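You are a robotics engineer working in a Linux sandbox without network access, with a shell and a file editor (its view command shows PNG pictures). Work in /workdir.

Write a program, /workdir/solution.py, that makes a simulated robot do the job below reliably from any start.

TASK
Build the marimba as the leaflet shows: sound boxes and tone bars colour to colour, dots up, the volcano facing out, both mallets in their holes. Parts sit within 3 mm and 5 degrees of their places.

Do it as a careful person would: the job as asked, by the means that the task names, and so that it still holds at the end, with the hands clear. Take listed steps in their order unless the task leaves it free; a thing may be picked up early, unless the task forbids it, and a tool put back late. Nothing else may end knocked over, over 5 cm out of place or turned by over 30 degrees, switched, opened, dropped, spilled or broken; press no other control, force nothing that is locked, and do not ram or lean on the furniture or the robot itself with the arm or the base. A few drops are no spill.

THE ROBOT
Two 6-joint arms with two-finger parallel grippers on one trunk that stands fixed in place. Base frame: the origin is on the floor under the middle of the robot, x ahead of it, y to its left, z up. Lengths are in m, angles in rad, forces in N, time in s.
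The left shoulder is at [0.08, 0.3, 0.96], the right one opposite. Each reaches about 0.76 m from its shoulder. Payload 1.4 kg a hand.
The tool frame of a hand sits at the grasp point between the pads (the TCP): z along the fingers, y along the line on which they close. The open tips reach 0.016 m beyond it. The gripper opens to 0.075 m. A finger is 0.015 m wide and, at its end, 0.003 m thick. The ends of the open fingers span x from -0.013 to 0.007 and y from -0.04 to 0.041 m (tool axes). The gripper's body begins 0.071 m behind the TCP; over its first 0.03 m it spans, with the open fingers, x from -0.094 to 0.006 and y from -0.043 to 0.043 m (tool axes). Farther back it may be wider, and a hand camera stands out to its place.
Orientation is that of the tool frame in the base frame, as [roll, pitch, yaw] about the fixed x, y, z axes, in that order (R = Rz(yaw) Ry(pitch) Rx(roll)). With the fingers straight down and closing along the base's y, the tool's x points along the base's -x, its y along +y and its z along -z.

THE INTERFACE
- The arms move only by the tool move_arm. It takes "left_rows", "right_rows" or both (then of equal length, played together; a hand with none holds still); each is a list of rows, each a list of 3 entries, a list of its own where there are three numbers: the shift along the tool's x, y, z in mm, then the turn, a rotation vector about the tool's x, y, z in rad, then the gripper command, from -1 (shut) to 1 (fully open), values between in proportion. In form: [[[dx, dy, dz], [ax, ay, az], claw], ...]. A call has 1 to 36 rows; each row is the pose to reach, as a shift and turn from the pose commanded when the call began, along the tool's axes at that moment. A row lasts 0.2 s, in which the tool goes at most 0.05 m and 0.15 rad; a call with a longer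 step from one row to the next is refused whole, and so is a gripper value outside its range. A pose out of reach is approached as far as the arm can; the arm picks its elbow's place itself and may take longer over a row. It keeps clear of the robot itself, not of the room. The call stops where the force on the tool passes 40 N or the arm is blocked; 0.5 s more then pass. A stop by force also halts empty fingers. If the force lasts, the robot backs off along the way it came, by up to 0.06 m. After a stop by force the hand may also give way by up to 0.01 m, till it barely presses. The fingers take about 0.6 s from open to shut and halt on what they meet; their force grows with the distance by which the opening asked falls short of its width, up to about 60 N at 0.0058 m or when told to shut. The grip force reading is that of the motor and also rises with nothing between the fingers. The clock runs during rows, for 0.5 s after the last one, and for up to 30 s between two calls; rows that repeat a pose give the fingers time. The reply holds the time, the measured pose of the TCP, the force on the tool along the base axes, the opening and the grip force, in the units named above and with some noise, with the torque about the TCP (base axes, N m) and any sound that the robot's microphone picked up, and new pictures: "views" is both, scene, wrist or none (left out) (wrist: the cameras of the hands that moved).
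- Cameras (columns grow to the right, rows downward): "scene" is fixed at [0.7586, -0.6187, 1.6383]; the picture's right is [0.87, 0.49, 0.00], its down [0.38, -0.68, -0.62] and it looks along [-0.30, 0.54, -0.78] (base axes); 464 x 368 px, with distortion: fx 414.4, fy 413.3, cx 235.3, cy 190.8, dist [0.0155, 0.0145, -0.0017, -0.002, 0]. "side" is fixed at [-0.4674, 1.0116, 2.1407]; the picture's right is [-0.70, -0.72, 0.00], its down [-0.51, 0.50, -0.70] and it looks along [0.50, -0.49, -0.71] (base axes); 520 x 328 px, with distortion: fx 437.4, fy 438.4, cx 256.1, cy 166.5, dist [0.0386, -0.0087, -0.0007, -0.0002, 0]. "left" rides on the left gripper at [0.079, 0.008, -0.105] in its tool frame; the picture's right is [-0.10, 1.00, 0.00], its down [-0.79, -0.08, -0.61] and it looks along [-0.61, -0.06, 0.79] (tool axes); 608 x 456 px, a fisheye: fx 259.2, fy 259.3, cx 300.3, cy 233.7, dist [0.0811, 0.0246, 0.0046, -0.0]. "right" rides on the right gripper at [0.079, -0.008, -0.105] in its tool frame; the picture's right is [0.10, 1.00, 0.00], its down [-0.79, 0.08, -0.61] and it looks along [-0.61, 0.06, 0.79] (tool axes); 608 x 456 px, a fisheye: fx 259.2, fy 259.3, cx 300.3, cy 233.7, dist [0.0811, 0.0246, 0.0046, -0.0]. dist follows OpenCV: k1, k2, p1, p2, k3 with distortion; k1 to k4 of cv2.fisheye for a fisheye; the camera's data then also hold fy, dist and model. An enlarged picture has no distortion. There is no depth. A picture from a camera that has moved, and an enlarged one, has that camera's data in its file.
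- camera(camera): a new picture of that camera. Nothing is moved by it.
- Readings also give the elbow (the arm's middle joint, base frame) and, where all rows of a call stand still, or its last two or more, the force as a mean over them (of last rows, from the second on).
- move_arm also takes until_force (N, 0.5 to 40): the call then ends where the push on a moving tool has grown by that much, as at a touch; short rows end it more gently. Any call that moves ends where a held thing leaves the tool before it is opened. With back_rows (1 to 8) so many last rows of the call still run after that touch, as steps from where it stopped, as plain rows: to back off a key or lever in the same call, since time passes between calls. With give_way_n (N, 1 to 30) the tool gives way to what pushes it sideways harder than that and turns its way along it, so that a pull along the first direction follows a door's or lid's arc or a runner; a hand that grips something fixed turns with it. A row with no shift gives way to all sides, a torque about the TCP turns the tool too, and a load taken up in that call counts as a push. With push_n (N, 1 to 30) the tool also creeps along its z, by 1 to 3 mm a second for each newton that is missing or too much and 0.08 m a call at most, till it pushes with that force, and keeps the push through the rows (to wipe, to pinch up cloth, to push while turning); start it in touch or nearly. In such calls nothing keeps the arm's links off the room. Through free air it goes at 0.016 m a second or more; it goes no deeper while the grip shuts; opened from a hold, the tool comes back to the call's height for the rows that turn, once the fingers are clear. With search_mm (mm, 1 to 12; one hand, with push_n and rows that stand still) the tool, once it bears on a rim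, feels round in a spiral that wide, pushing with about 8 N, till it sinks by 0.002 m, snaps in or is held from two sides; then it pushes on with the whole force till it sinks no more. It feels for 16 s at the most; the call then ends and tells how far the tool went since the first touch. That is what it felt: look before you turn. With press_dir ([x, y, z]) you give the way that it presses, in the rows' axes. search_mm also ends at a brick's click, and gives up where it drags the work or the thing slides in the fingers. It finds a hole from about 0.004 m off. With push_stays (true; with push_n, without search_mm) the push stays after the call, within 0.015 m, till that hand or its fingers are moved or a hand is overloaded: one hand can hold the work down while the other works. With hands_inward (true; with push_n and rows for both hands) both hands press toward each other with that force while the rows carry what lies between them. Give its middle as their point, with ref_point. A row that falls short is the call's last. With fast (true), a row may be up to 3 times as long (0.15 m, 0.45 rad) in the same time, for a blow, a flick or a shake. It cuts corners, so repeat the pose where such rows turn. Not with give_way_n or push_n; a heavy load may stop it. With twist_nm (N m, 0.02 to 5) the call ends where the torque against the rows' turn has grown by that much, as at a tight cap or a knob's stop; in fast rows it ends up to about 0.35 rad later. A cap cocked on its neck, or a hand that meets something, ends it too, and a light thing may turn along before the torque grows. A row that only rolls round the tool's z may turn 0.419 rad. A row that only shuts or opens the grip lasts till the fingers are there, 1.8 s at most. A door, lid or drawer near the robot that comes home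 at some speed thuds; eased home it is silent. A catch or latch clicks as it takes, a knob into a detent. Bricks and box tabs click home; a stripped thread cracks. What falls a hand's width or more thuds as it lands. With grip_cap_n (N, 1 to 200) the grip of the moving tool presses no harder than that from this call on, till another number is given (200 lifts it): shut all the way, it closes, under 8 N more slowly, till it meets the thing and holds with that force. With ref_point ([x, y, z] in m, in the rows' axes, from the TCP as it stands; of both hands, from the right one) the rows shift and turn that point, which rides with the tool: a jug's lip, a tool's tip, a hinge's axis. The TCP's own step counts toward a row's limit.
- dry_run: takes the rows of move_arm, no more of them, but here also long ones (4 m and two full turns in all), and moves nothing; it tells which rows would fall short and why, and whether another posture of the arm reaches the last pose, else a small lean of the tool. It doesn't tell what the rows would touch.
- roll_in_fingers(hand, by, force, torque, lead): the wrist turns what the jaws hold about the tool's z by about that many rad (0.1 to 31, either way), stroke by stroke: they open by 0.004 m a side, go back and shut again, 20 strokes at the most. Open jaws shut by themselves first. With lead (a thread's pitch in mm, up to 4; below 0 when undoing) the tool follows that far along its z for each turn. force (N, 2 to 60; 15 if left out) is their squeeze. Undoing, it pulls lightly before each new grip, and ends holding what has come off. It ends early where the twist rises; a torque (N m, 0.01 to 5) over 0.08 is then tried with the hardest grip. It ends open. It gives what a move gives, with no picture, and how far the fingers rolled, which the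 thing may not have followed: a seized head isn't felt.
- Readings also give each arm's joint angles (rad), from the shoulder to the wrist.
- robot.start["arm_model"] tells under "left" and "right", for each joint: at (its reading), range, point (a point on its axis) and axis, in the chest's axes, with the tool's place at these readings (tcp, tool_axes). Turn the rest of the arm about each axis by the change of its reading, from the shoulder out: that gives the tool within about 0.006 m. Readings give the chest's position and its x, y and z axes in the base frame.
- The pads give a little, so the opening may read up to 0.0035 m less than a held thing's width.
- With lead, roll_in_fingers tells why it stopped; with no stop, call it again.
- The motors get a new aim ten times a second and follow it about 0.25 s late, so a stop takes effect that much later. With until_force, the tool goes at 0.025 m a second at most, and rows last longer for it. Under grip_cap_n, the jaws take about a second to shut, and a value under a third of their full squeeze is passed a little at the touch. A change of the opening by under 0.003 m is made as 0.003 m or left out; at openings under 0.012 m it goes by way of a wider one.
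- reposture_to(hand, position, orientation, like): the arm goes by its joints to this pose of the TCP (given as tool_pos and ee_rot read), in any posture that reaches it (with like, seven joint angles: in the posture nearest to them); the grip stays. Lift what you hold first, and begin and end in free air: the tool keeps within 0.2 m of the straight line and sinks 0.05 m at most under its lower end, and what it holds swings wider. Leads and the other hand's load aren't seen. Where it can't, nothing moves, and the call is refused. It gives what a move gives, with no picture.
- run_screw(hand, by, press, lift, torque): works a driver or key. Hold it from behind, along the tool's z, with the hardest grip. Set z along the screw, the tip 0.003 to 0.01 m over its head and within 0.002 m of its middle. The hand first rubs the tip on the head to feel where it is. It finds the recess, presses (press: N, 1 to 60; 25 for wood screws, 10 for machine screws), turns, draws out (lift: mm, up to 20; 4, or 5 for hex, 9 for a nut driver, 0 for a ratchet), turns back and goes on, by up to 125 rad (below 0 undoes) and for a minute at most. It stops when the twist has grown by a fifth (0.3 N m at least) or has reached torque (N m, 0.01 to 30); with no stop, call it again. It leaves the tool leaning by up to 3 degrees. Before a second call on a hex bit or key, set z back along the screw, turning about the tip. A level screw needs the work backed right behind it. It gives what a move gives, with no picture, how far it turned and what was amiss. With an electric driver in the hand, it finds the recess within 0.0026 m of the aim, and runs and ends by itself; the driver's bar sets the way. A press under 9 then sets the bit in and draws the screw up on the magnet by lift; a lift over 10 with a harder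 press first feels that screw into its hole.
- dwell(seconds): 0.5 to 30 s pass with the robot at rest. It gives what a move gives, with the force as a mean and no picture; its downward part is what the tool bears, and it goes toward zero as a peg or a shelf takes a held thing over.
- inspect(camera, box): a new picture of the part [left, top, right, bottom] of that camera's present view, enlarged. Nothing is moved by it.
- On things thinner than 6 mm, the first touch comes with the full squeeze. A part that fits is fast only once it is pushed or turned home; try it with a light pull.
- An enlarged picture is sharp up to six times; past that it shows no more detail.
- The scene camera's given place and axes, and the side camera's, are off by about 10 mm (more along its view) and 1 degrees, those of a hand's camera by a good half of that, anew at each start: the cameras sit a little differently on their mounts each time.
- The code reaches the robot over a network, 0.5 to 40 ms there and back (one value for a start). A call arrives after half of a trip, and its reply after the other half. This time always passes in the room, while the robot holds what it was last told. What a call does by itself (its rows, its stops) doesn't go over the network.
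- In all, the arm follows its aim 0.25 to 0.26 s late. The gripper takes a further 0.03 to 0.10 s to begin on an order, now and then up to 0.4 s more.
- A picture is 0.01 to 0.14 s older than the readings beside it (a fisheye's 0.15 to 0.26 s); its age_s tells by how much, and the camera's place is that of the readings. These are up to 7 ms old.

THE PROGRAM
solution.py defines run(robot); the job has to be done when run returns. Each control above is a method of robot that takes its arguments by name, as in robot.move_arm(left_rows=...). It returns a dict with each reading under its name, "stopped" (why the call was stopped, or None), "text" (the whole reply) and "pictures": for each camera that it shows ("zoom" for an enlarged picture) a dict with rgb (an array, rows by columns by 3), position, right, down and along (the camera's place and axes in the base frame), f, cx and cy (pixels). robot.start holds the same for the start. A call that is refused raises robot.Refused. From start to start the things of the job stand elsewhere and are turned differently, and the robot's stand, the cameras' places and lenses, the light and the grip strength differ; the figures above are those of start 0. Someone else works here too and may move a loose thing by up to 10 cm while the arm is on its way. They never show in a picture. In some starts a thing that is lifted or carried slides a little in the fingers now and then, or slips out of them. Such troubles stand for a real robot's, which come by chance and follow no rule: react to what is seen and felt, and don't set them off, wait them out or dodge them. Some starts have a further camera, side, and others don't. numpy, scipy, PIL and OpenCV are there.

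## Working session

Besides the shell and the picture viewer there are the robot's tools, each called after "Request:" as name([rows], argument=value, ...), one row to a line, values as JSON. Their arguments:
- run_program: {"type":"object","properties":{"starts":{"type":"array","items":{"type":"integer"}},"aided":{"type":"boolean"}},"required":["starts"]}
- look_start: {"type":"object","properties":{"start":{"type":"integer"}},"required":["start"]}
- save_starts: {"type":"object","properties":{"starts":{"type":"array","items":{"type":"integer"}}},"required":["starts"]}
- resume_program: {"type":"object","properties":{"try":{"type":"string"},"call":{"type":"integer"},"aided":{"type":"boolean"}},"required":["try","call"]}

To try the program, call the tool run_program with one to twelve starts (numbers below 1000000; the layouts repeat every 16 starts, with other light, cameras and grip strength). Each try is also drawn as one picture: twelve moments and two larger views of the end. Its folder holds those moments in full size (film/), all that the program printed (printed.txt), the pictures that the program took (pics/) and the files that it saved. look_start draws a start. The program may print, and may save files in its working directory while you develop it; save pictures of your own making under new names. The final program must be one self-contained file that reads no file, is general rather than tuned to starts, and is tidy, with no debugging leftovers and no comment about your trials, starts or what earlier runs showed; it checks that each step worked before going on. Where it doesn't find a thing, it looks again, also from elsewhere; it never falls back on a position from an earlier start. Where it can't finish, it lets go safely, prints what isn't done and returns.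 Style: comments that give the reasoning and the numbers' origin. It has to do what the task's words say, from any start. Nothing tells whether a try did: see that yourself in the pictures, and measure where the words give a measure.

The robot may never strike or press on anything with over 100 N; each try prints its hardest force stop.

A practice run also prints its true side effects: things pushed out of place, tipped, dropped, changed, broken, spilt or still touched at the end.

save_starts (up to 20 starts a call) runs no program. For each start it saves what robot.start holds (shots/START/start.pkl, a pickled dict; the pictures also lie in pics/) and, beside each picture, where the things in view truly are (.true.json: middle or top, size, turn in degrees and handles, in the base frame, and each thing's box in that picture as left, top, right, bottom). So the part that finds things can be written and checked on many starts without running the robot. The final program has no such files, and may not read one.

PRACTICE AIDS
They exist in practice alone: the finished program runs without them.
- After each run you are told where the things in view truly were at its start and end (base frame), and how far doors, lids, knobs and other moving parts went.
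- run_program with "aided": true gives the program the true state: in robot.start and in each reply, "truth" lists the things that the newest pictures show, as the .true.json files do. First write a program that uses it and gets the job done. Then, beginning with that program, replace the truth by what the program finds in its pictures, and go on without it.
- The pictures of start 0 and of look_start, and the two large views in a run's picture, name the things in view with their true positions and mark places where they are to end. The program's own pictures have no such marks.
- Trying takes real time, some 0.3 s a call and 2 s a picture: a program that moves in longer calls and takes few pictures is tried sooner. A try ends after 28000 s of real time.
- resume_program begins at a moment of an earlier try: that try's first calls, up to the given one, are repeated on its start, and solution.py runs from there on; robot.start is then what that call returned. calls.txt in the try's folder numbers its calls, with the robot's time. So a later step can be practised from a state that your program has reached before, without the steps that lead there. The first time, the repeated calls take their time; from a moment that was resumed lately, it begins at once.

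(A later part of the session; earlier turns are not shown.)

```bash
cd /workdir && cat src/d_fit.py src/e_arm.py
```

```text
# ======================================================================================
# Pictures, and fitting shapes to the edges in them
# ======================================================================================

# Shadows and gloss change lightness far more than hue, so lightness counts less in an edge.
LAB_WEIGHTS = np.array([0.6, 1.0, 1.0], np.float32)


def to_lab(rgb):
    return cv2.cvtColor(np.asarray(rgb, np.float32) / 255, cv2.COLOR_RGB2Lab) * LAB_WEIGHTS


PAINT_LAB = to_lab([list(PAINTS.values())])[0]


def colour_codes(rgb):
    """A cell number for each colour: fine in hue and saturation, coarse in lightness."""
    red, green, blue = np.moveaxis(np.asarray(rgb, np.float32), -1, 0)
    total = red + green + blue + 30
    cells = [(red - green) / total * 56 + 24, (green - blue) / total * 56 + 30, np.log(total / 30) * 4.9]
    return np.ravel_multi_index([cell.astype(int) for cell in cells], CODE_CELLS, "clip").astype(np.uint16)


def colour_odds():
    """For each colour code and paint, the log of how much likelier the colour is on that paint than
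    on any. Paints are tried under many lights: dim light is warm, having bounced off wood, and
    gloss adds white. A twentieth of all pixels are taken to show something else altogether."""
    rng, count = np.random.default_rng(0), 60000
    dimming = rng.normal(-0.05, 0.17, (count, 1)) + rng.exponential(0.55, (count, 1)) * (rng.random((count, 1)) < 0.55)
    warmth = np.maximum(dimming, 0) * rng.uniform(0, 0.8, (count, 1)) + rng.normal(0, 0.08, (count, 1))
    light = np.exp(-dimming - warmth * [-0.25, 0.15, 0.8] + rng.normal(0, 0.025, (count, 3)))
    gloss = rng.exponential(np.where(rng.random((count, 1)) < 0.12, 70, 18))
    shares = []
    for paint in PAINTS.values():
        rgb = np.hypot(paint * light, gloss * np.exp(-dimming / 2))
        rgb = rgb * 1.03 / (1 + (rgb / 255) ** 6) ** (1 / 6) + rng.normal(0, 2.5, (count, 3))
        cells = np.bincount(colour_codes(np.maximum(rgb, 0)), minlength=np.prod(CODE_CELLS)).reshape(CODE_CELLS)
        shares.append(gaussian_filter(cells / count, 0.6).ravel())
    shares = np.transpose(shares)
    odds = np.log(0.95 * shares / (shares.mean(1, keepdims=True) + 2e-6) + 0.05)
    odds[:, PAINT["unknown"]] = 0.5
    return odds.astype(np.float32)


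CODE_CELLS = (64, 56, 17)
ODDS = colour_odds()


class View:
    """An enlarged (so undistorted) picture with its camera's pose T: x right, y down, z along."""

    CELL = 4        # pixels to a cell of the chart

    def __init__(self, picture, camera="", postures=None, gains=(1, 1, 1)):
        self.raw, self.f, self.camera, self.postures = picture["rgb"], picture["f"], camera, postures
        self.centre = np.array([picture["cx"], picture["cy"]], float)
        self.size = np.array(self.raw.shape[1::-1])
        self.T, self.layers = camera_pose(picture), {}
        self.riders, self.others = [], []           # the robot's links: those that carry the camera, and the rest
        self.balance(gains)

    def balance(self, gains):
        rgb = cv2.GaussianBlur(np.minimum(self.raw * np.float32(gains), 255), (0, 0), 0.7)
        self.lab, self.codes = to_lab(rgb), colour_codes(rgb)

    @property
    def eye(self):
        return self.T[:3, 3]

    def project(self, points):
        """Pixels and depths of points in the base frame."""
        local = (points - self.eye) @ self.T[:3, :3]
        return local[..., :2] / np.maximum(local[..., 2:], 1e-3) * self.f + self.centre, local[..., 2]

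    def rays(self, pixels):
        flat = (pixels - self.centre) / self.f
        return unit(np.concatenate([flat, np.ones_like(flat[..., :1])], -1)) @ self.T[:3, :3].T

    def holds(self, pixels, border=3):
        return ((pixels > border) & (pixels < self.size - 1 - border)).all(-1)

    def slope(self, level):
        """Colour gradients of the picture at 1 / 2**level of its size."""
        small = self.lab
        for _ in range(level):
            small = cv2.pyrDown(small)
        return [cv2.Sobel(small, -1, dx, 1 - dx, scale=1 / 8) for dx in (1, 0)]

    def chart(self, scene):
        """The distance and the paint that a scene puts in each cell of the picture."""
        columns, rows = (np.arange(0, side, self.CELL) + (self.CELL - 1) / 2 for side in self.size)
        depth, paint = np.full((len(rows), len(columns)), 9.0), np.full((len(rows), len(columns)), PAINT["unknown"])
        for thing in scene + self.riders + self.others:
            seen_as = inv(self.T) @ thing.T
            if thing not in self.layers or np.abs(self.layers[thing][0] - seen_as).max() > 0.002:
                outline, ahead = self.project(carry(thing.T, thing.shape.hull))
                low, high = (outline.min(0), outline.max(0)) if ahead.min() > 0.01 else ((0, 0), self.size * (ahead.max() > 0))
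                window = tuple(slice(*np.searchsorted(axis, (low[k], high[k]))) for k, axis in ((1, rows), (0, columns)))
                pixels = np.stack(np.meshgrid(columns[window[1]], rows[window[0]]), -1)
                far, _, colour, _ = trace(self.eye, self.rays(pixels.reshape(-1, 2)), [thing])
                self.layers[thing] = seen_as, window, far.astype(np.float32), colour.astype(np.uint8)
            _, window, far, colour = self.layers[thing]
            nearer = far.reshape(depth[window].shape) < depth[window]
            depth[window][nearer], paint[window][nearer] = far[nearer.ravel()], colour[nearer.ravel()]
        return depth, paint


def camera_pose(picture):
    axes = np.array([picture["right"], picture["down"], picture["along"]]).T
    return pose(rexp(rlog(axes)), picture["position"])


def lookup(image, pixels, smooth=True):
    """Values of an image at an array (n, m, 2) of pixels."""
    return cv2.remap(image, np.ascontiguousarray(pixels, np.float32), None,
                     cv2.INTER_LINEAR if smooth else cv2.INTER_NEAREST, borderMode=cv2.BORDER_REPLICATE)


class Edges:
    """The points on the edges of `sought` that a view should show, with the colour step
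    expected across each. `scene` is everything that can hide them or lie behind them."""

    def __init__(self, view, sought, scene, spacing=4.0, most=900):
        self.view, scene = view, scene + view.riders + view.others
        found = [self.candidates(thing, scene.index(thing), spacing, most) for thing in sought]
        points, ways, owner, index = (np.concatenate(column) for column in zip(*found))
        pixels, depth = view.project(points)
        tangent = unit(view.project(points + 0.1 * MM * ways)[0] - pixels)
        across = tangent[:, ::-1] * [-1, 1]
        # A ray a little to each side tells whether the edge is in sight and what it divides.
        sides = [trace(view.eye, view.rays(pixels + step * across), scene) for step in (-0.9, 0.9)]
        (d0, o0, p0, n0), (d1, o1, p1, n1) = sides
        distance = norm(points - view.eye)
        slack = 1 * MM + 5 * distance / view.f
        jump = np.abs(d0 - d1) > 2 * slack
        keep = ((np.abs(np.minimum(d0, d1) - distance) < slack) & ((o0 == owner) | (o1 == owner))
                & ((p0 != p1) | jump | ((n0 * n1).sum(1) < 0.8)))
        step = PAINT_LAB[p1] - PAINT_LAB[p0]
        plain = (norm(step) < 12) | (p0 == PAINT["unknown"]) | (p1 == PAINT["unknown"])
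        self.points, self.pixels, self.across = points[keep], pixels[keep], across[keep]
        self.depth, self.owner, self.index = depth[keep], owner[keep], index[keep]
        self.step, self.plain = unit(step[keep]).astype(np.float32), plain[keep]
        self.scene = scene

    def candidates(self, thing, owner, spacing, most):
        shape, view = thing.shape, self.view
        sight = spot(inv(thing.T), view.eye) - shape.edge_points
        facing = np.einsum("nfc,nc->nf", shape.edge_faces, sight) > 0
        shown = np.where(shape.edge_soft, facing[:, 0] != facing[:, 1], facing.any(1))
        points = carry(thing.T, shape.edge_points)
        pixels, depth = view.project(points)
        length = EDGE_STEP * view.f / np.maximum(depth, 0.01) * norm(np.cross(shape.edge_ways, unit(sight)))
        rank = np.arange(len(points)) / max(len(points), 1) * spacing / np.maximum(length, 1e-6)
        index = np.nonzero(shown & (rank < 1) & (depth > 0.03) & view.holds(pixels))[0]
        index = index[np.argsort(rank[index])[:most]]
        return points[index], shape.edge_ways[index] @ thing.T[:3, :3].T, np.full(len(index), owner), index

    def __len__(self):
        return len(self.points)

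    def motion(self, freedoms):
        """Pixels moved by each point for a unit of each freedom: (n, 2, 6 * len(freedoms))."""
        view = self.view
        flat = (self.pixels - view.centre) / view.f
        axes = view.T[:3, :3].T
        pull = (axes[:2] - flat[:, :, None] * axes[2]) * (view.f / self.depth)[:, None, None]
        columns = []
        for freedom in freedoms:
            moves = np.array([thing in freedom.members for thing in self.scene], float)[self.owner]
            moves -= view in freedom.members
            twist = np.concatenate([pull, np.cross((self.points - freedom.centre)[:, None], pull)], 2)
            columns.append(moves[:, None, None] * twist @ freedom.basis)
        return np.concatenate(columns, 2)

    def strength(self, slope, chosen=slice(None)):
        """The part of colour slopes (n, m, 3) across the edges that is of the expected kind."""
        size = np.sqrt(np.einsum("nmc,nmc->nm", slope, slope)) + 1e-3
        along = np.maximum(np.einsum("nmc,nc->nm", slope, self.step[chosen]), 0)
        return np.where(self.plain[chosen, None], 0.6 * size, along * along / size)

    def seek(self, reach):
        """The peaks of strength within `reach` pixels: offsets (n, m) and heights from 0 to 1."""
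        steps = np.arange(-reach - 2, reach + 3.0)
        line = self.pixels[:, None] + steps[:, None] * self.across[:, None]
        beside = self.across[:, None, ::-1] * [-1.2, 1.2]
        colours = sum(lookup(self.view.lab, line + k * beside) for k in (-1, 0, 1)) / 3
        strength = self.strength((colours[:, 2:] - colours[:, :-2]) / 2)
        before, middle, after = strength[:, :-2], strength[:, 1:-1], strength[:, 2:]
        peak = (middle > before) & (middle >= after) & (middle > 0.8)
        offsets = steps[2:-2] + (before - after) / np.minimum(2 * (before + after - 2 * middle), -1e-6) * peak
        return offsets, peak * middle / (middle + 3)

    def agreement(self):
        """For each point, from 0 to 1, how surely the picture has its edge just there."""
        if not len(self):
            return np.zeros(0)
        offsets, heights = self.seek(3)
        width = np.maximum(1.3, 0.6 * MM * self.view.f / self.depth)[:, None]
        return (np.minimum(2 * heights, 1) * np.exp(-0.5 * (offsets / width) ** 2)).max(1)


class Freedom:
    """Things and views that may move together, by about `shifts` and `turns` along the axes of `pivot`."""

    def __init__(self, members, pivot, shifts=0, turns=0):
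        self.members = list(members) + [link for member in members for link in getattr(member, "riders", [])]
        self.centre, self.moved = pivot[:3, 3].copy(), np.zeros(6)
        self.basis = np.zeros((6, 6))
        self.basis[:3, :3], self.basis[3:, 3:] = pivot[:3, :3] * shifts, pivot[:3, :3] * turns

    def move(self, amount):
        twist = self.basis @ amount
        change = shift(self.centre + twist[:3]) @ pose(rexp(twist[3:])) @ shift(-self.centre)
        for member in self.members:
            member.T = change @ member.T
        self.centre, self.moved = self.centre + twist[:3], self.moved + amount


def apply_moves(freedoms, amounts):
    for freedom, amount in zip(freedoms, amounts.reshape(-1, 6)):
        freedom.move(amount)


def fit_roughly(views, sought, scene, freedoms, tries=500, rounds=7):
    """Cross-entropy search through the freedoms' range, on ever finer copies of the pictures."""
    sets = []
    for view in views:
        edges = Edges(view, sought, scene, spacing=5, most=2400 // len(sought) + 100)
        chosen = np.lexsort((np.random.default_rng(0).random(len(edges)), edges.plain))[:max(400 // len(views), 150)]
        if len(chosen) > 5:
            sets.append((edges, chosen, edges.motion(freedoms)[chosen].astype(np.float32)))
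    if not sets:
        return
    rng = np.random.default_rng(1)
    moved = np.concatenate([freedom.moved for freedom in freedoms])
    mean, spread = np.zeros(len(moved)), np.eye(len(moved)) * 1.3
    for _ in range(rounds):
        trials = mean + rng.standard_normal((tries, len(mean))) @ spread.T
        trials[0] = mean
        score, count, finest = 0, 0, True
        for edges, chosen, motion in sets:
            scatter = np.sqrt(((motion @ spread) ** 2).sum((1, 2)).mean())
            level = int(np.clip(np.log2(scatter / 2.5 + 1e-6), 0, 3))
            finest &= scatter < 2
            pixels = edges.pixels[chosen, None] + np.swapaxes(motion @ trials.T.astype(np.float32), 1, 2)
            across = edges.across[chosen].astype(np.float32)
            slope = sum(lookup(image, pixels / 2 ** level, False) * across[:, k, None, None]
                        for k, image in enumerate(edges.view.slope(level)))
            strength = edges.strength(slope, chosen)
            score, count = score + (strength / (strength + 3)).sum(0), count + len(chosen)
        best = trials[np.argsort(0.002 * ((trials + moved) ** 2).sum(1) - score / count)[:tries // 12]]
        mean = best.mean(0)
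        spread = np.linalg.cholesky(np.cov(best.T) + 0.15 * spread @ spread.T + 1e-9 * np.eye(len(mean)))
        if finest:
            break
    apply_moves(freedoms, mean)


def fit_finely(views, sought, scene, freedoms, reaches=(6, 3), most=700):
    """Robust least squares on the nearest fitting edges. Gives the covariance of the freedoms."""
    size = 6 * len(freedoms)
    information = np.eye(size)
    for reach in reaches:
        sets = [edges for edges in (Edges(view, sought, scene, most=most) for view in views) if len(edges)]
        if not sets:
            break
        slope = np.vstack([np.einsum("nc,nck->nk", e.across, e.motion(freedoms)) for e in sets])
        offsets, heights = (np.vstack(column) for column in zip(*[e.seek(reach) for e in sets]))
        # Neighbouring points err alike, so each counts as a reading good to 2 px or 1 mm.
        trust = np.concatenate([np.where(e.plain, 0.6, 1) / (4 + (MM * e.view.f / e.depth) ** 2 / 2) for e in sets])
        moved, amounts = np.concatenate([freedom.moved for freedom in freedoms]), np.zeros(size)
        for width in np.geomspace(reach / 1.5, max(reach / 4, 0.9), 6):
            misses = offsets - (slope @ amounts)[:, None]
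            weights = heights * np.exp(-0.5 * (misses / width) ** 2)
            pick = np.arange(len(misses)), weights.argmax(1)
            weighted = slope * (weights[pick] * trust)[:, None]
            information = weighted.T @ slope + np.eye(size)
            amounts = np.linalg.solve(information, weighted.T @ offsets[pick] - moved)
        apply_moves(freedoms, amounts)
    return np.linalg.inv(information)


def fit(views, sought, scene, freedoms):
    fit_roughly(views, sought, scene, freedoms)
    return fit_finely(views, sought, scene, freedoms)


def match(views, thing, scene):
    """How well a thing's clear edges agree with the pictures (0 to 1), and how many are in sight."""
    scores = [edges.agreement()[~edges.plain] for edges in (Edges(view, [thing], scene) for view in views)]
    scores = np.concatenate(scores)
    return scores.sum() / (len(scores) + 3), len(scores)
# ======================================================================================
# The arms: kinematics, a model of their errors, and moves that allow for joint friction
# ======================================================================================

# Link lengths and joint ranges (less a reserve for the friction allowance) from the robot's arm_model.
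UPPER_ARM, FOREARM, ELBOW_KINK = 0.264, np.hypot(0.245, 0.06), np.arctan2(0.06, 0.245)
WRIST_LINK, WRIST_TO_TCP = 0.074, np.array([0.044, 0, 0.1663])
FINGERS_DOWN = np.diag([-1.0, 1.0, -1.0])
LOWEST = np.array([-1.7, -1.45, 0.46, -1.49, 0.09, -2.01])
HIGHEST = np.array([1.7, 1.98, 2.75, 1.49, 3.05, 2.01])
FULL_OPENING = 0.075

# How far each joint stays behind its aim (friction over stiffness), and each link behind its motor.
FRICTION = np.array([0.0065, 0.019, 0.019, 0.023, 0.017, 0.014])
BACKLASH = np.array([0.0028, 0.0011, 0.0007, 0.0015, 0.0024, 0.0026])

# The unknowns of an arm and their spread: the pose of its base, the joints' zeros, their sag
# per N m, the backlash, the camera's seat, and a remainder that changes as the joints move.
BASE, ZERO, SAG, LASH, SEAT, REST = (slice(k, k + 6) for k in range(0, 36, 6))
USUAL_ERRORS = np.concatenate([[0, 0, -0.002, 0, -0.013, 0], [0, 0, 0.007, 0, 0, 0], [0, 0.001, 0.0007, 0.005, 0.002, 0],
                               BACKLASH, [0.001, 0.0024, -0.0028, 0, 0, 0], np.zeros(6)])
ERROR_SPREAD = np.concatenate([[0.02, 0.02, 0.003, 0.007, 0.009, 0.015], [0.01, 0.009, 0.01, 0.033, 0.025, 0.03],
                               [1e-6, 0.0007, 0.0012, 0.004, 0.004, 0.002], [0.0004] * 6,
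                               [0.004, 0.004, 0.009, 0.008, 0.008, 0.008], [0.0008] * 3 + [0.0015] * 3])


def chain(side, q):
    """A point on each joint's axis, the axes and the tool's pose. side: 1 right, -1 left."""
    q = np.asarray(q, float)
    pan = rz(side * q[..., 0])
    foot = np.broadcast_to([0.06, -0.3 * side, 0.96], q.shape[:-1] + (3,))
    shoulder = foot + 0.02 * pan[..., 0]
    elbow = shoulder + UPPER_ARM * (pan @ ry(q[..., 1]))[..., 2]
    wrist = elbow + FOREARM * (pan @ ry(q[..., 1] + q[..., 2] - ELBOW_KINK))[..., 2]
    link = pan @ ry(q[..., 1:4].sum(-1) - np.pi)
    knuckle = wrist - WRIST_LINK * link[..., 2]
    R = link @ rx(side * (np.pi / 2 - q[..., 4])) @ rz(-side * q[..., 5]) @ FINGERS_DOWN
    axes = [side * pan[..., 2], pan[..., 1], pan[..., 1], pan[..., 1], -side * link[..., 0], side * R[..., 2]]
    return (np.stack([foot, shoulder, elbow, wrist, knuckle, knuckle], -2), np.stack(axes, -2),
            pose(R, knuckle + R @ WRIST_TO_TCP))


def joints_for(side, T):
    """The joint angles for tool poses, elbow up. Out of reach the elbow comes out straight."""
    R = T[..., :3, :3]
    knuckle = T[..., :3, 3] - R @ WRIST_TO_TCP - [0.06, -0.3 * side, 0.96]
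    pan = np.arctan2(knuckle[..., 1], knuckle[..., 0])
    M = rz(-pan) @ R @ FINGERS_DOWN
    pitch = np.arctan2(M[..., 0, 2], M[..., 2, 2])
    out = norm(knuckle[..., :2]) - 0.02 + WRIST_LINK * np.sin(pitch)
    high = knuckle[..., 2] + WRIST_LINK * np.cos(pitch)
    bend = np.arccos(np.clip((out ** 2 + high ** 2 - UPPER_ARM ** 2 - FOREARM ** 2) / (2 * UPPER_ARM * FOREARM), -1, 1))
    lean = np.arctan2(out, high) - np.arctan2(FOREARM * np.sin(bend), UPPER_ARM + FOREARM * np.cos(bend))
    return np.stack([side * pan, lean, bend + ELBOW_KINK, pitch + np.pi - lean - bend - ELBOW_KINK,
                     np.pi / 2 + side * np.arcsin(np.clip(M[..., 1, 2], -1, 1)),
                     -side * np.arctan2(M[..., 1, 0], M[..., 1, 1])], -1)


def weight_on_joints(side, q):
    """Torques of gravity (N m), for rough link masses: they only scale the sag."""
    points, axes, tool = chain(side, q)
    centres = np.concatenate([(points[..., 1:5, :] + points[..., 2:, :]) / 2,
                              spot(tool, (-0.035, 0, -0.1))[..., None, :]], -2)
    pulls = np.array([12.8, 9.8, 4.4, 3.9, 6.9]) * (np.arange(5) >= np.arange(6)[:, None] - 1)
    levers = pulls @ centres - pulls.sum(1)[:, None] * points
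    return (np.cross(levers, -UP) * axes).sum(-1)


LINKS = FINGERS + [HAND, WRIST, FOREARM_LINK, UPPER_LINK]


def link_poses(side, q, opening):
    points, _, tool = chain(side, q)
    pan, pitches = rz(side * q[..., 0]), np.cumsum(q[..., 1:4], -1)
    return [tool @ shift((0, -opening / 2, 0)), tool @ shift((0, opening / 2, 0)), tool,
            pose(pan @ ry(pitches[..., 2] - np.pi), points[..., 4, :]),
            pose(pan @ ry(pitches[..., 1]), points[..., 2, :]), pose(pan @ ry(pitches[..., 0]), points[..., 1, :])]


def twist_pose(twist):
    return pose(rexp(twist[3:]), twist[:3])


def twist_between(A, B):
    """Shift and turn, in the base's axes, that take pose A to pose B."""
    return np.concatenate([B[:3, 3] - A[:3, 3], rlog(B[:3, :3] @ A[:3, :3].T)])


def read_pose(reply, name):
    return pose(Rotation.from_euler("xyz", reply[name + "_ee_rot"]).as_matrix(), reply[name + "_tool_pos"])


class Setback(Exception):
    """A step didn't go as planned; the message says how."""


class Arm:
    """Joint angles called q are those that the links truly have; `motors` are those read."""

    def __init__(self, robot, name):
        self.robot, self.name, self.side = robot, name, 1 if name == "right" else -1
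        self.errors, self.doubt = USUAL_ERRORS.copy(), np.diag(ERROR_SPREAD ** 2)
        self.mount = inv(read_pose(robot.start, name)) @ camera_pose(robot.start["pictures"][name])
        self.lash, self.push, self.motors = np.zeros(6), np.zeros(6), None
        self.read(robot.start)
        self.aim, self.opening = self.motors.copy(), min(self.width, FULL_OPENING)
        self.held, self.hold, self.last_seen, self.gain = None, None, np.zeros(6), None

    def read(self, reply):
        """The angles come rounded to 0.001 rad; the finer reading of the TCP's place refines them."""
        motors = np.array(reply[self.name + "_joint angles"])[[0, 1, 3, 4, 5, 6]]
        points, axes, tool = chain(self.side, motors)
        slope = np.cross(axes, tool[:3, 3] - points)
        motors += slope @ np.linalg.solve(slope.T @ slope + 0.03 * np.eye(3), reply[self.name + "_tool_pos"] - tool[:3, 3])
        if self.motors is not None:
            self.lash = np.clip(self.lash + (motors - self.motors) / BACKLASH, -1, 1)
        self.motors, self.width = motors, reply[self.name + "_width"]

    # ---- where the links truly are

    def base(self, errors):
        foot = shift((0.06, -0.3 * self.side, 0.96))
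        return foot @ twist_pose(errors[BASE]) @ inv(foot)

    def give(self, q, lash, errors):
        return errors[ZERO] + errors[REST] + errors[SAG] * weight_on_joints(self.side, q) - errors[LASH] * lash

    def camera_for(self, motors, lash, errors):
        tool = self.base(errors) @ chain(self.side, motors + self.give(motors, lash, errors))[2]
        return tool @ self.mount @ twist_pose(errors[SEAT])

    @property
    def q(self):
        return self.motors + self.give(self.motors, self.lash, self.errors)

    @property
    def tool(self):
        return self.tool_at(self.q)

    @property
    def lens(self):
        """The camera's pose in the tool's frame."""
        return self.mount @ twist_pose(self.errors[SEAT])

    def tool_at(self, q):
        return self.base(self.errors) @ chain(self.side, q)[2]

    def solve(self, T):
        """Joint angles for true tool poses, and how far (rad) they keep inside the joints' ranges."""
        q = joints_for(self.side, inv(self.base(self.errors)) @ T)
        motors = q - self.errors[ZERO]
        return q, np.minimum(np.minimum(motors - LOWEST, HIGHEST - motors).min(-1), q[..., 2] - LOWEST[2])

    def links(self, q, opening):
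        base = self.base(self.errors)
        return [Thing("robot", shape, base @ T) for shape, T in zip(LINKS, link_poses(self.side, q, opening))]

    def expect(self, view):
        """Put a view of this arm's camera where the error model has it, and give its freedom."""
        motors, lash, _ = view.postures[self.name]
        keeps = np.ones(36)
        keeps[REST] = np.exp(-norm(motors - self.last_seen) / 0.15)
        self.errors, self.last_seen = self.errors * keeps, motors
        self.doubt = self.doubt * np.outer(keeps, keeps) + np.diag((1 - keeps ** 2) * ERROR_SPREAD ** 2)
        view.T = self.camera_for(motors, lash, self.errors)
        slope = np.transpose([twist_between(view.T, self.camera_for(motors, lash, self.errors + 1e-5 * change))
                              for change in np.eye(36)]) / 1e-5
        basis = np.linalg.cholesky(slope @ self.doubt @ slope.T + np.diag([0.0002] * 3 + [0.0006] * 3) ** 2)
        self.gain = self.doubt @ slope.T @ np.linalg.inv(basis).T
        return basis

    def learn(self, moved, covariance):
        """Kalman's update, from how a fit moved the view within the freedom that expect gave."""
        self.errors = self.errors + self.gain @ moved
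        self.doubt = self.doubt - self.gain @ (np.eye(6) - covariance) @ self.gain.T

    # ---- moving

    def send(self, aims, opening=None, **options):
        """Play the motors' aims as rows, split where a row or a call would be too long."""
        self.opening = self.opening if opening is None else float(np.clip(opening, 0, FULL_OPENING))
        poses, last = [], self.aim
        for aim in aims:
            far, turn = gap(*chain(self.side, [last, aim])[2])
            parts = int(max(far / 0.044, turn / 0.135)) + 1
            poses += [last + (aim - last) * (k + 1) / parts for k in range(parts)]
            last = aim
        while poses:
            steps = inv(chain(self.side, self.aim)[2]) @ chain(self.side, poses[:36])[2]
            turns = rlog(steps[:, :3, :3])
            count = int(np.argmax(np.append(norm(turns) > 2.9, True)))
            rows = [[(step[:3, 3] / MM).tolist(), turn.tolist(), 2 * self.opening / FULL_OPENING - 1]
                    for step, turn in zip(steps[:count], turns)]
            reply = self.robot.move_arm(**{self.name + "_rows": rows}, **options)
            self.aim, poses = poses[count - 1], poses[count:]
            self.read(reply)
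            if reply["stopped"]:
                raise Setback(f"the {self.name} arm was stopped: {reply['stopped']}")
        return reply

    def aim_for(self, q, push, share):
        return q - self.give(q, np.sign(push), self.errors) + share * FRICTION * push

    def follow(self, path, opening=None, rest=1, **options):
        """Go through the joint angles of path, one a row. Each motor is aimed beyond its goal by most
        of its friction, the way it is going, so that it arrives just short and needn't turn back."""
        aims, last, aim = [], self.q, self.aim
        travel = np.zeros(6)
        for q in path:
            moving = np.abs(q - last) > 0.0008
            way = np.where(moving, np.sign(q - last), self.push)
            travel = np.where(way == self.push, travel, 0) + np.where(moving, q - last, 0)
            aim = np.where(moving, self.aim_for(q, way, 0.85), aim)
            self.push, last = way, np.where(moving, q, last)
            aims.append(aim)
        reply = self.send(aims + [aim] * rest, opening, **options)
        self.lash = np.where(np.abs(travel) > 0.02, self.push, self.lash)
        return reply

    def settle(self, q, within=0.0005, tries=4):
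        """Nudge the joints that are off until the TCP is within that distance of its goal."""
        goal = self.tool_at(q)
        for _ in range(tries):
            far, turn = gap(self.tool, goal)
            if far < within and turn < 12 * within:
                break
            miss = q - self.q
            points, axes, tool = chain(self.side, q)
            off = np.abs(miss) * np.maximum(norm(np.cross(axes, tool[:3, 3] - points)), 0.1) > within / 2
            way = np.where(off, np.sign(miss), self.push)
            onward = self.aim + miss + self.errors[LASH] * (way - self.lash)
            aim = np.where(way == self.push, onward, self.aim_for(q, way, 0.75))
            self.push = way
            self.send([np.where(off, aim, self.aim)] * 2)
        return gap(self.tool, goal)[0]
```

```bash
cd /workdir && cat src/f_find.py dev/d1.py dev/c1.py dev/lib.py dev/spy.py dev/x3.py dev/build.py
```

```text
# ======================================================================================
# Finding things: poses are tried out against the colours of many pictures at once
# ======================================================================================

class Evidence:
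    """What some views show that a scene doesn't account for."""

    def __init__(self, views, scene):
        self.charts = [(view, *view.chart(scene)) for view in views]

    def near(self, point, most):
        """Keep the views that show that place best."""
        def worth(chart):
            points = point + grid(*[(-0.025, 0, 0.025)] * 3)
            return self.read(chart, points.T, 0)[0].size / max(norm(chart[0].eye - point) / chart[0].f, 0.0007) ** 0.5

        chosen = Evidence([], [])
        chosen.charts = sorted(self.charts, key=worth, reverse=True)[:most]
        return chosen

    @staticmethod
    def read(chart, points, paints, normals=None):
        """For those of the points (3, n) that are in sight: their index, the gain in log odds if
        they had these paints, and how squarely and closely they are seen."""
        view, depth, expected = chart
        sight = points - view.eye[:, None].astype(np.float32)
        x, y, z = view.T[:3, :3].T.astype(np.float32) @ sight
        scale = view.f / np.maximum(z, 1e-3)
        u, v = x * scale + np.float32(view.centre[0] + 0.5), y * scale + np.float32(view.centre[1] + 0.5)
        facing = np.ones_like(z) if normals is None else -(normals * sight).sum(0)
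        index = np.nonzero((z > 0.03) & (u > 0) & (u < view.size[0]) & (v > 0) & (v < view.size[1]) & (facing > 0))[0]
        u, v, far = u[index].astype(int), v[index].astype(int), np.sqrt(x[index] ** 2 + y[index] ** 2 + z[index] ** 2)
        cell = v // view.CELL * depth.shape[1] + u // view.CELL
        clear = far < depth.ravel()[cell] + 0.004
        index, far, codes = index[clear], far[clear], view.codes[v[clear], u[clear]]
        gain = ODDS[codes, paints if np.isscalar(paints) else paints[index]] - ODDS[codes, expected.ravel()[cell[clear]]]
        return index, gain, facing[index] / far * np.minimum(1, (0.0012 * view.f / far) ** 2)

    def score(self, shape, T, count=150):
        """For poses (n, 4, 4): the gain summed over the surface in sight, and that surface (cm2)."""
        skin, R = shape.skin[:count], T[:, :3, :3].astype(np.float32)
        points = np.moveaxis(R @ skin.T.astype(np.float32) + T[:, :3, 3:].astype(np.float32), 1, 0).reshape(3, -1)
        normals = np.moveaxis(R @ shape.skin_normals[:count].T.astype(np.float32), 1, 0).reshape(3, -1)
        paints, total, seen = np.tile(shape.skin_paints[:count], len(T)), 0, 0
        for chart in self.charts:
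            index, gain, weight = self.read(chart, points, paints, normals)
            total = total + np.bincount(index // len(skin), gain * weight, len(T))
            seen = seen + np.bincount(index // len(skin), weight, len(T))
        return np.array([total, seen]) * shape.area * 1e4 / len(skin)

    def spots(self, paint, points, count):
        """The points that look most like a paint from all sides, at least 35 mm apart."""
        heat, found = np.zeros(len(points)), []
        for chart in self.charts:
            index, gain, _ = self.read(chart, np.ascontiguousarray(points.T, np.float32), paint)
            heat[index] += np.where(gain > 0, gain, 0.6 * gain)
        while len(found) < count and heat.max() > 0:
            found.append(points[heat.argmax()])
            heat[norm(points - found[-1]) < 0.035] = 0
        return found

    def climb(self, shape, T, shifts, turns, count=150, rounds=6, tries=120):
        """Cross-entropy search for a better pose, never sunk into the table."""
        rng, spread = np.random.default_rng(0), np.concatenate([np.broadcast_to(shifts, 3), np.broadcast_to(turns, 3)])
        for _ in range(rounds):
            twists = rng.standard_normal((tries, 6)) * spread * (np.arange(tries) > 0)[:, None]
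            middle = spot(T, shape.middle)
            trials = pose(rexp(twists[:, 3:]), middle + twists[:, :3]) @ shift(-middle) @ T
            if spread[2]:
                trials[:, 2, 3] += np.maximum(TABLE_TOP - carry(trials, shape.hull)[..., 2].min(1), 0)
            order = np.argsort(-self.score(shape, trials, count)[0])
            T, spread = trials[order[0]], 0.3 * spread + 0.55 * np.sqrt((twists[order[:tries // 8]] ** 2).mean(0))
        return T


def flat_poses(xs, ys, yaws):
    x, y, yaw = grid(xs, ys, yaws).T
    return pose(rz(yaw), np.c_[x, y, np.full(len(x), TABLE_TOP)])


def sliding(things, shifts, turn):
    """The freedom of things that lie on the table."""
    return Freedom(things, shift(things[0].centre), (shifts, shifts, 0), (0, 0, turn))


def distinct(poses, scores, count, shape, apart):
    """The best poses whose points lie, on average, at least `apart` from those of a better one."""
    chosen, points, scores = [], carry(poses, shape.skin[:12]), np.array(scores, float)
    while len(chosen) < count and np.isfinite(scores.max()):
        best = scores.argmax()
        chosen.append(poses[best])
        scores[norm(points - points[best]).mean(1) < apart] = -np.inf
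    return chosen


def flat_guesses(evidence, shape, poses, count, step):
    """The best few of many poses on the table, each improved."""
    scores = np.concatenate([evidence.score(shape, part, 80)[0] for part in np.array_split(poses, len(poses) // 1500 + 1)])
    return [evidence.climb(shape, T, (step, step, 0), (0, 0, step / shape.radius), 400, tries=40)
            for T in distinct(poses, scores, count, shape, 3 * step)]


def loose_guesses(evidence, shape, paint, places, count=3):
    """Likely poses of a small part that has a patch of this paint, in any attitude. Most parts
    lie on the table or stand upright, so most of the poses tried do."""
    rng, guesses = np.random.default_rng(0), []
    marks = shape.skin[shape.skin_paints == paint]
    sides = np.array([np.eye(3), np.eye(3), rx(np.pi), rx(np.pi / 2), rx(-np.pi / 2), ry(np.pi / 2), ry(-np.pi / 2)])
    for place in evidence.spots(paint, places, count):
        local = evidence.near(place, 7)
        level = rz(rng.uniform(0, 2 * np.pi, 1100)) @ sides[rng.integers(len(sides), size=1100)]
        R = np.concatenate([level, Rotation.random(900, rng).as_matrix()])
        poses = pose(R, place - np.einsum("nij,nj->ni", R, marks[rng.integers(len(marks), size=len(R))]))
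        height = carry(poses, shape.hull)[..., 2].min(1) - TABLE_TOP
        poses[:, 2, 3] -= height * ((height < 0) | (np.arange(len(R)) < len(level)) & (height < 0.012))
        scores = local.score(shape, poses, 60)[0] - 1e6 * (height < -0.012)
        guesses += [(score, local, T) for T in distinct(poses, scores, 4, shape, 0.015)
                    for score in local.score(shape, T[None])[0]]
    guesses.sort(key=lambda guess: -guess[0])
    return [local.climb(shape, T, 0.005, 0.15) for _, local, T in guesses[:2 * count]]


def polish(thing, views, scene, flat=False):
    """Fit a thing's edges in the views that show it best."""
    scene = [other for other in scene if other is not thing] + [thing]
    sized = [(len(Edges(view, [thing], scene, spacing=12)), k) for k, view in enumerate(views)
             if view.holds(view.project(thing.centre)[0], -thing.shape.radius * view.f / 0.2)]
    views = [views[k] for size, k in sorted(sized, reverse=True)[:6] if size > 4]
    turn = 0.003 / thing.shape.radius
    freedom = sliding([thing], 0.004, turn) if flat else Freedom([thing], shift(thing.centre), 0.003, 1.5 * turn)
    fit(views, [thing], scene, [freedom])
    return match(views, thing, scene)[0] if views else 0.0


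def choose(thing, guesses, views, evidence, scene, flat=False):
    """Move a thing to the guess that fits best in colours and edges; gives its mean gain and its match."""
    results = [(-np.inf, 0, 0, thing.T)]
    if guesses:
        scores = evidence.score(thing.shape, np.array(guesses), 400)[0]
        good = scores >= scores.max() - 0.3 * abs(scores.max())
        for T in distinct(np.array(guesses)[good], scores[good], 3, thing.shape, 0.004):
            thing.T = T
            edges = polish(thing, views, scene, flat)
            total, seen = evidence.score(thing.shape, thing.T[None], 600)[:, 0]
            results.append((total * (edges + 0.2) ** np.sign(total), total / (seen + 5), edges, thing.T))
    _, gain, edges, thing.T = max(results, key=lambda result: result[0])
    return gain, edges
from lib import *
from c1 import place
def white(views):
    px=[]
    for v in views:
        uv=grid(np.arange(4,v.size[0]-4,8),np.arange(4,v.size[1]-4,8));r=v.rays(uv);P=v.eye+r*((.74-v.eye[2])/np.minimum(r[:,2],-1e-3))[:,None]
        ok=(P[:,0]>.3)&(P[:,0]<.85)&(np.abs(P[:,1])<.6)&(trace(v.eye,r,v.riders+v.others)[1]<0);px.append(v.raw[uv[ok,1].astype(int),uv[ok,0].astype(int)])
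    px=np.vstack(px).astype(float);px=px[(px.min(1)>.62*px.max(1))&(px[:,1]>60)];px=px[(px[:,1]>np.percentile(px[:,1],30))&(px[:,1]<np.percentile(px[:,1],75))]
    return np.array(PAINTS['table'])/np.median(px,0)
def restore(s):
    st,rec=survey(s);c=pickle.load(open('/workdir/data/cal.pkl','rb'))[s]
    class Rb: start=st
    arms={n:Arm(Rb,n) for n in('left','right')};views=[]
    for n,a in arms.items(): a.errors,a.doubt=c['err'][n]
    for r,T,g in zip(rec,c['T'],c['good']):
        v=View(r['pic'],r['cam'],r['arms']);v.T=T;place(v,arms);views.append(v)
    F=Thing('frame',FRAME,c['F']);scene=[F,Thing('trunk',TRUNK,np.eye(4))];keep=[]
    for cam in('scene','side','left','right'):
        w=[v for v in views if v.camera==cam]
        if not w: continue
        g=white(w)
        for v in w: v.balance(g)
        if cam in arms: keep+=w;continue
        f=Freedom(w,w[0].T,.012,.018);fit_roughly(w,[F],scene,[f],1500,10);fit(w,[F],scene,[f])
        if match(w,F,scene)[0]>.55: keep+=w
    return arms,keep,scene
PLACES=grid(np.arange(.14,.95,.009),np.arange(-.7,.7,.009),TABLE_TOP+np.array([.012,.027,.045,.065,.085,.105,.125]))
def detect(s,log=print):
    arms,views,scene=restore(s);T0=time.time();res={}
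    def add(name,shape,fn,flat=False):
        t0=time.time();ev=Evidence(views,scene);t=Thing(name,shape,np.eye(4));g=fn(ev);t1=time.time();q=choose(t,g,views,ev,scene,flat);scene.append(t);res[name]=(t.T,q)
        log(f'{name:12s} {q[0]:.2f} {q[1]:.2f}',t.centre.round(3),f'{t1-t0:.1f} {time.time()-t1:.1f}');return t
    add('table',TABLE,lambda ev:flat_guesses(ev,TABLE,flat_poses(np.arange(.45,.8,.03),np.arange(-.2,.21,.03),[0]),1,.01),True)
    add('leaflet',LEAFLET,lambda ev:flat_guesses(ev,LEAFLET,flat_poses(np.arange(.5,.95,.03),np.arange(-.6,.6,.03),np.arange(-130,-45,10)*DEG),2,.015),True)
    R=add('rack',RACK,lambda ev:flat_guesses(ev,RACK,flat_poses(np.arange(.17,.6,.015),np.arange(-.25,.26,.03),np.arange(-120,-55,6)*DEG),2,.01),True)
    add('panel',PANEL,lambda ev:loose_guesses(ev,PANEL,PAINT['pine'],PLACES))
    for k in(3,4,5,6,7,2,1,0): add(COLOURS[k]+' bar',BARS[k],lambda ev:loose_guesses(ev,BARS[k],k,PLACES))
    for k in(3,4,5,6,7,2,0,1): add(COLOURS[k]+' box',BOXES[k],lambda ev:loose_guesses(ev,BOXES[k],k,PLACES))
    t=truth(s);bad=[]
    for n,(T,q) in res.items():
        b=t.get(n.replace(' bar',' dotted tone bar').replace(' box',' sound box'))
        if b:
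            e=norm(T[:3,3]-b['centre'])*1000;tl=np.degrees(np.arccos(np.clip(T[2,2],-1,1)))
            if e>2.5 or abs(tl-b['tilt'])>3.5 or q[1]<.5: bad.append(f'{n} {e:.1f} tilt {tl:.0f}/{b["tilt"]} {q[0]:.2f} {q[1]:.2f}')
        elif q[1]<.5 and n!='table': bad.append(f'{n} {q[0]:.2f} {q[1]:.2f}')
    print(s,len(views),f'{time.time()-T0:.0f}s',bad,flush=True);pickle.dump(({t.name:t.T for t in scene},res),open(f'/workdir/data/det{s}.pkl','wb'))
    return arms,views,scene
if __name__=='__main__':
    for s in sys.argv[1:]: detect(int(s),print if len(sys.argv)<3 else lambda *a:0)
from lib import *
def place(view,arms):
    view.riders,view.others=[],[]
    for a in arms.values():
        m,l,w=view.postures[a.name];links=a.links(m+a.give(m,l,a.errors),w)
        if a.name==view.camera: view.riders=links[:3]
        else: view.others+=links
def calibrate(s,verbose=False):
    st,rec=survey(s)
    class Rb: start=st
    arms={n:Arm(Rb,n) for n in('left','right')};views=[]
    for r in rec:
        v=View(r['pic']);v.camera,v.postures=r['cam'],r['arms'];v.good=0;views.append(v)
    t=truth(s)['marimba frame'];F=Thing('frame',FRAME,pose(rz(t['yaw']*DEG),(*t['centre'][:2],.74))@shift((-.011,.002,0)))
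    scene=[F,Thing('table',TABLE,shift((F.T[0,3]+.08,0,.74)))]
    for a in arms.values():
        own=[v for v in views if v.camera==a.name]
        def count(v):
            a.expect(v);place(v,arms);return (~Edges(v,[F],scene).plain).sum()
        todo=sorted(own,key=count,reverse=True)
        for attempt in range(2):
          for v in list(todo):
            t0=time.time();B=a.expect(v);place(v,arms);f=Freedom([v],v.T);f.basis=B;sd=np.sqrt(np.diag(B@B.T))
            if sd[3:].max()>.012: fit_roughly([v],[F],scene,[f],tries=1500,rounds=10)
            fit([v],[F],scene,[f]);C=fit_finely([v],[F],scene,[f],(3,2));m=match([v],F,scene)
            if verbose: print(a.name,own.index(v),f'{m[0]:.2f} {m[1]} moved {norm(f.moved):.1f} sd {sd[:3].max()*1000:.1f} {sd[3:].max()/DEG:.2f} t {time.time()-t0:.1f}')
            if m[0]>.5 and m[1]>40: a.learn(f.moved,C);todo.remove(v);v.good=m[0]
        for v in todo: a.expect(v);place(v,arms)
        print(s,a.name,'good',len(own)-len(todo),'seat',a.errors[SEAT]*1000,'sd',np.sqrt(np.diag(a.doubt))[SEAT]*1000)
    return arms,views,scene
if __name__=='__main__':
    for s in sys.argv[1:]: calibrate(int(s),True)
def restore(s):
    st,rec=survey(s);c=pickle.load(open('/workdir/data/cal.pkl','rb'))[s]
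    class Rb: start=st
    arms={n:Arm(Rb,n) for n in('left','right')};views=[]
    for n,a in arms.items(): a.errors,a.doubt=c['err'][n]
    for r,T,g in zip(rec,c['T'],c['good']):
        v=View(r['pic'],T);v.camera,v.postures,v.good=r['cam'],r['arms'],g;place(v,arms);views.append(v)
        if v.camera in arms:
            a=arms[v.camera];tool=T@inv(a.lens);w=v.postures[a.name][2]
            for t,X in zip(v.riders,(shift((0,-w/2,0)),shift((0,w/2,0)),np.eye(4))): t.T=tool@X
    F=Thing('frame',FRAME,c['F'])
    return arms,views,[F,Thing('table',TABLE,shift((F.T[0,3]+.08,0,.74)))]
import sys,glob,json,pickle,os,time
sys.path.insert(0,'/workdir/dev')
def load_src(*names):
    for f in sorted(glob.glob('/workdir/src/*.py')):
        if not names or os.path.basename(f)[0] in names: exec(compile(open(f).read(),f,'exec'),globals())
load_src(*os.environ.get('SRC',''))
np.set_printoptions(precision=2,suppress=True,linewidth=170)
from mont import mont
from truth import truth
def load_pic(f):
    j=json.load(open(f[:-4]+'.json'));j['rgb']=cv2.imread(f)[:,:,::-1].copy();return j
def overlay(view,sought,scene,scale=1,crop=None,spacing=2,col=None):
    im=cv2.resize(view.raw[:,:,::-1],None,fx=scale,fy=scale,interpolation=cv2.INTER_CUBIC)
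    e=Edges(view,sought,scene,spacing=spacing,most=9000);a=e.agreement()
    for u,s,p in zip((e.pixels+.5)*scale-.5,a,e.plain):
        c=col or ((0,255,0) if s>.5 else (255,128,0) if p else (255,0,255))
        x,y=int(round(u[0])),int(round(u[1]));im[y:y+1+(scale>1.6),x:x+1+(scale>1.6)]=c
    if crop is not None:
        uv=view.project(np.vstack([carry(t.T,t.shape.hull) for t in crop]))[0]*scale
        lo=np.maximum(uv.min(0)-15,0).astype(int);hi=(uv.max(0)+15).astype(int);im=im[lo[1]:hi[1],lo[0]:hi[0]]
    return im
def unfish(p,f=230,W=760,H=620):
    K=np.array([[p['f'],0,p['cx']],[0,p['fy'],p['cy']],[0,0,1]]);N=np.array([[f,0,W/2],[0,f,H/2+20],[0,0,1.]])
    m=cv2.fisheye.initUndistortRectifyMap(K,np.array(p['dist'],float),np.eye(3),N,(W,H),cv2.CV_32FC1)
    o=dict(p);o.update(rgb=cv2.remap(p['rgb'],*m,cv2.INTER_CUBIC,borderMode=cv2.BORDER_REPLICATE),f=f,cx=N[0,2],cy=N[1,2]);return o
def survey(s):
    st,rec=pickle.load(open(f'/workdir/data/{s}.pkl','rb'))
    for r in rec: r['pic']['rgb']=cv2.imdecode(r['pic']['rgb'],1)
    return st,rec
import pickle,time
class Spy:
    def __init__(s,robot): s.r=robot;s.log=[];s.start=robot.start;s.Refused=robot.Refused
    def __getattr__(s,n):
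        def call(**kw):
            t=time.time();r=getattr(s.r,n)(**kw);s.log.append((n,kw,{k:v for k,v in r.items() if k!='pictures'},time.time()-t));return r
        return call
def glide(a,q,**kw):
    q0=a.q;n=int(np.abs(q-q0).max()/.1)+1;return a.follow([q0+(q-q0)*(k+1)/n for k in range(n)],**kw)
SURVEY=[[-0.05,0.04,1.73,1.22,1.99,-0.78],[-0.21,0.33,1.3,1.11,1.53,-1.38],[0.06,0.38,1.2,1.22,1.34,-1.66],[0.42,0.62,1.1,0.91,1.89,-1.96],[0.72,0.49,1.23,1.44,2.0,-1.96],[0.88,0.2,1.57,1.3,1.79,-1.96],[0.08,-0.22,1.97,0.93,1.31,-0.48],[0.32,-0.16,1.86,1.04,1.19,1.1],[-0.54,-0.18,2.07,1.44,0.95,0.67]]
def run(robot):
    import json
    robot=Spy(robot);L,R=Arm(robot,'left'),Arm(robot,'right');t0=time.time();home=np.array([-.9,-.1,1.6,1.4,1.57,0]);rec=[]
    def keep(cam,r,a=None):
        p=r['pictures']['zoom'];rec.append(dict(cam=cam,pic={k:(cv2.imencode('.png',v)[1] if k=='rgb' else v) for k,v in p.items()},arms={b.name:(b.motors.copy(),b.lash.copy(),b.width) for b in (L,R)}))
    for a in (L,R):
        if a.tool[2,3]<1.0: a.follow(a.solve(shift(np.outer(np.linspace(0,1.02-a.tool[2,3],6)[1:],UP))@a.tool)[0])
        glide(a,home)
    for cam in ('scene','side'):
        if cam not in robot.start['pictures']: continue
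        v=View(robot.start['pictures'][cam]);uv=v.project(grid((.17,.87),(-.6,.6),(.74,.8)))[0];lo=np.maximum(uv.min(0),0);hi=np.minimum(uv.max(0),v.size)
        size=.5*v.f/norm(v.eye-[.5,0,.75]);n=np.maximum(np.round((hi-lo)/size),1).astype(int);step=(hi-lo)/n
        for i in grid(range(n[0]),range(n[1])):
            box=np.r_[np.maximum(lo+i*step-6,0),np.minimum(lo+(i+1)*step+6,v.size)].round().astype(int).tolist()
            keep(cam,robot.inspect(camera=cam,box=box))
    for a in (L,R):
        for q in SURVEY:
            glide(a,np.array(q),rest=2);r=robot.inspect(camera=a.name,box=[110,45,490,300]);keep(a.name,r)
        r=glide(a,home)
    st={k:v for k,v in robot.start.items()}
    pickle.dump((st,rec),open('survey.pkl','wb'))
    print(len(rec),round(time.time()-t0),r['t'])
import sys,glob,os
# usage: build.py LETTERS [extra files]
parts=[open(f).read().rstrip() for f in sorted(glob.glob('/workdir/src/*.py')) if sys.argv[1]=='all' or os.path.basename(f)[0] in sys.argv[1]]
parts+=[open(f).read().rstrip() for f in sys.argv[2:]]
open('/workdir/solution.py','w').write('\n\n\n'.join(parts)+'\n')
```

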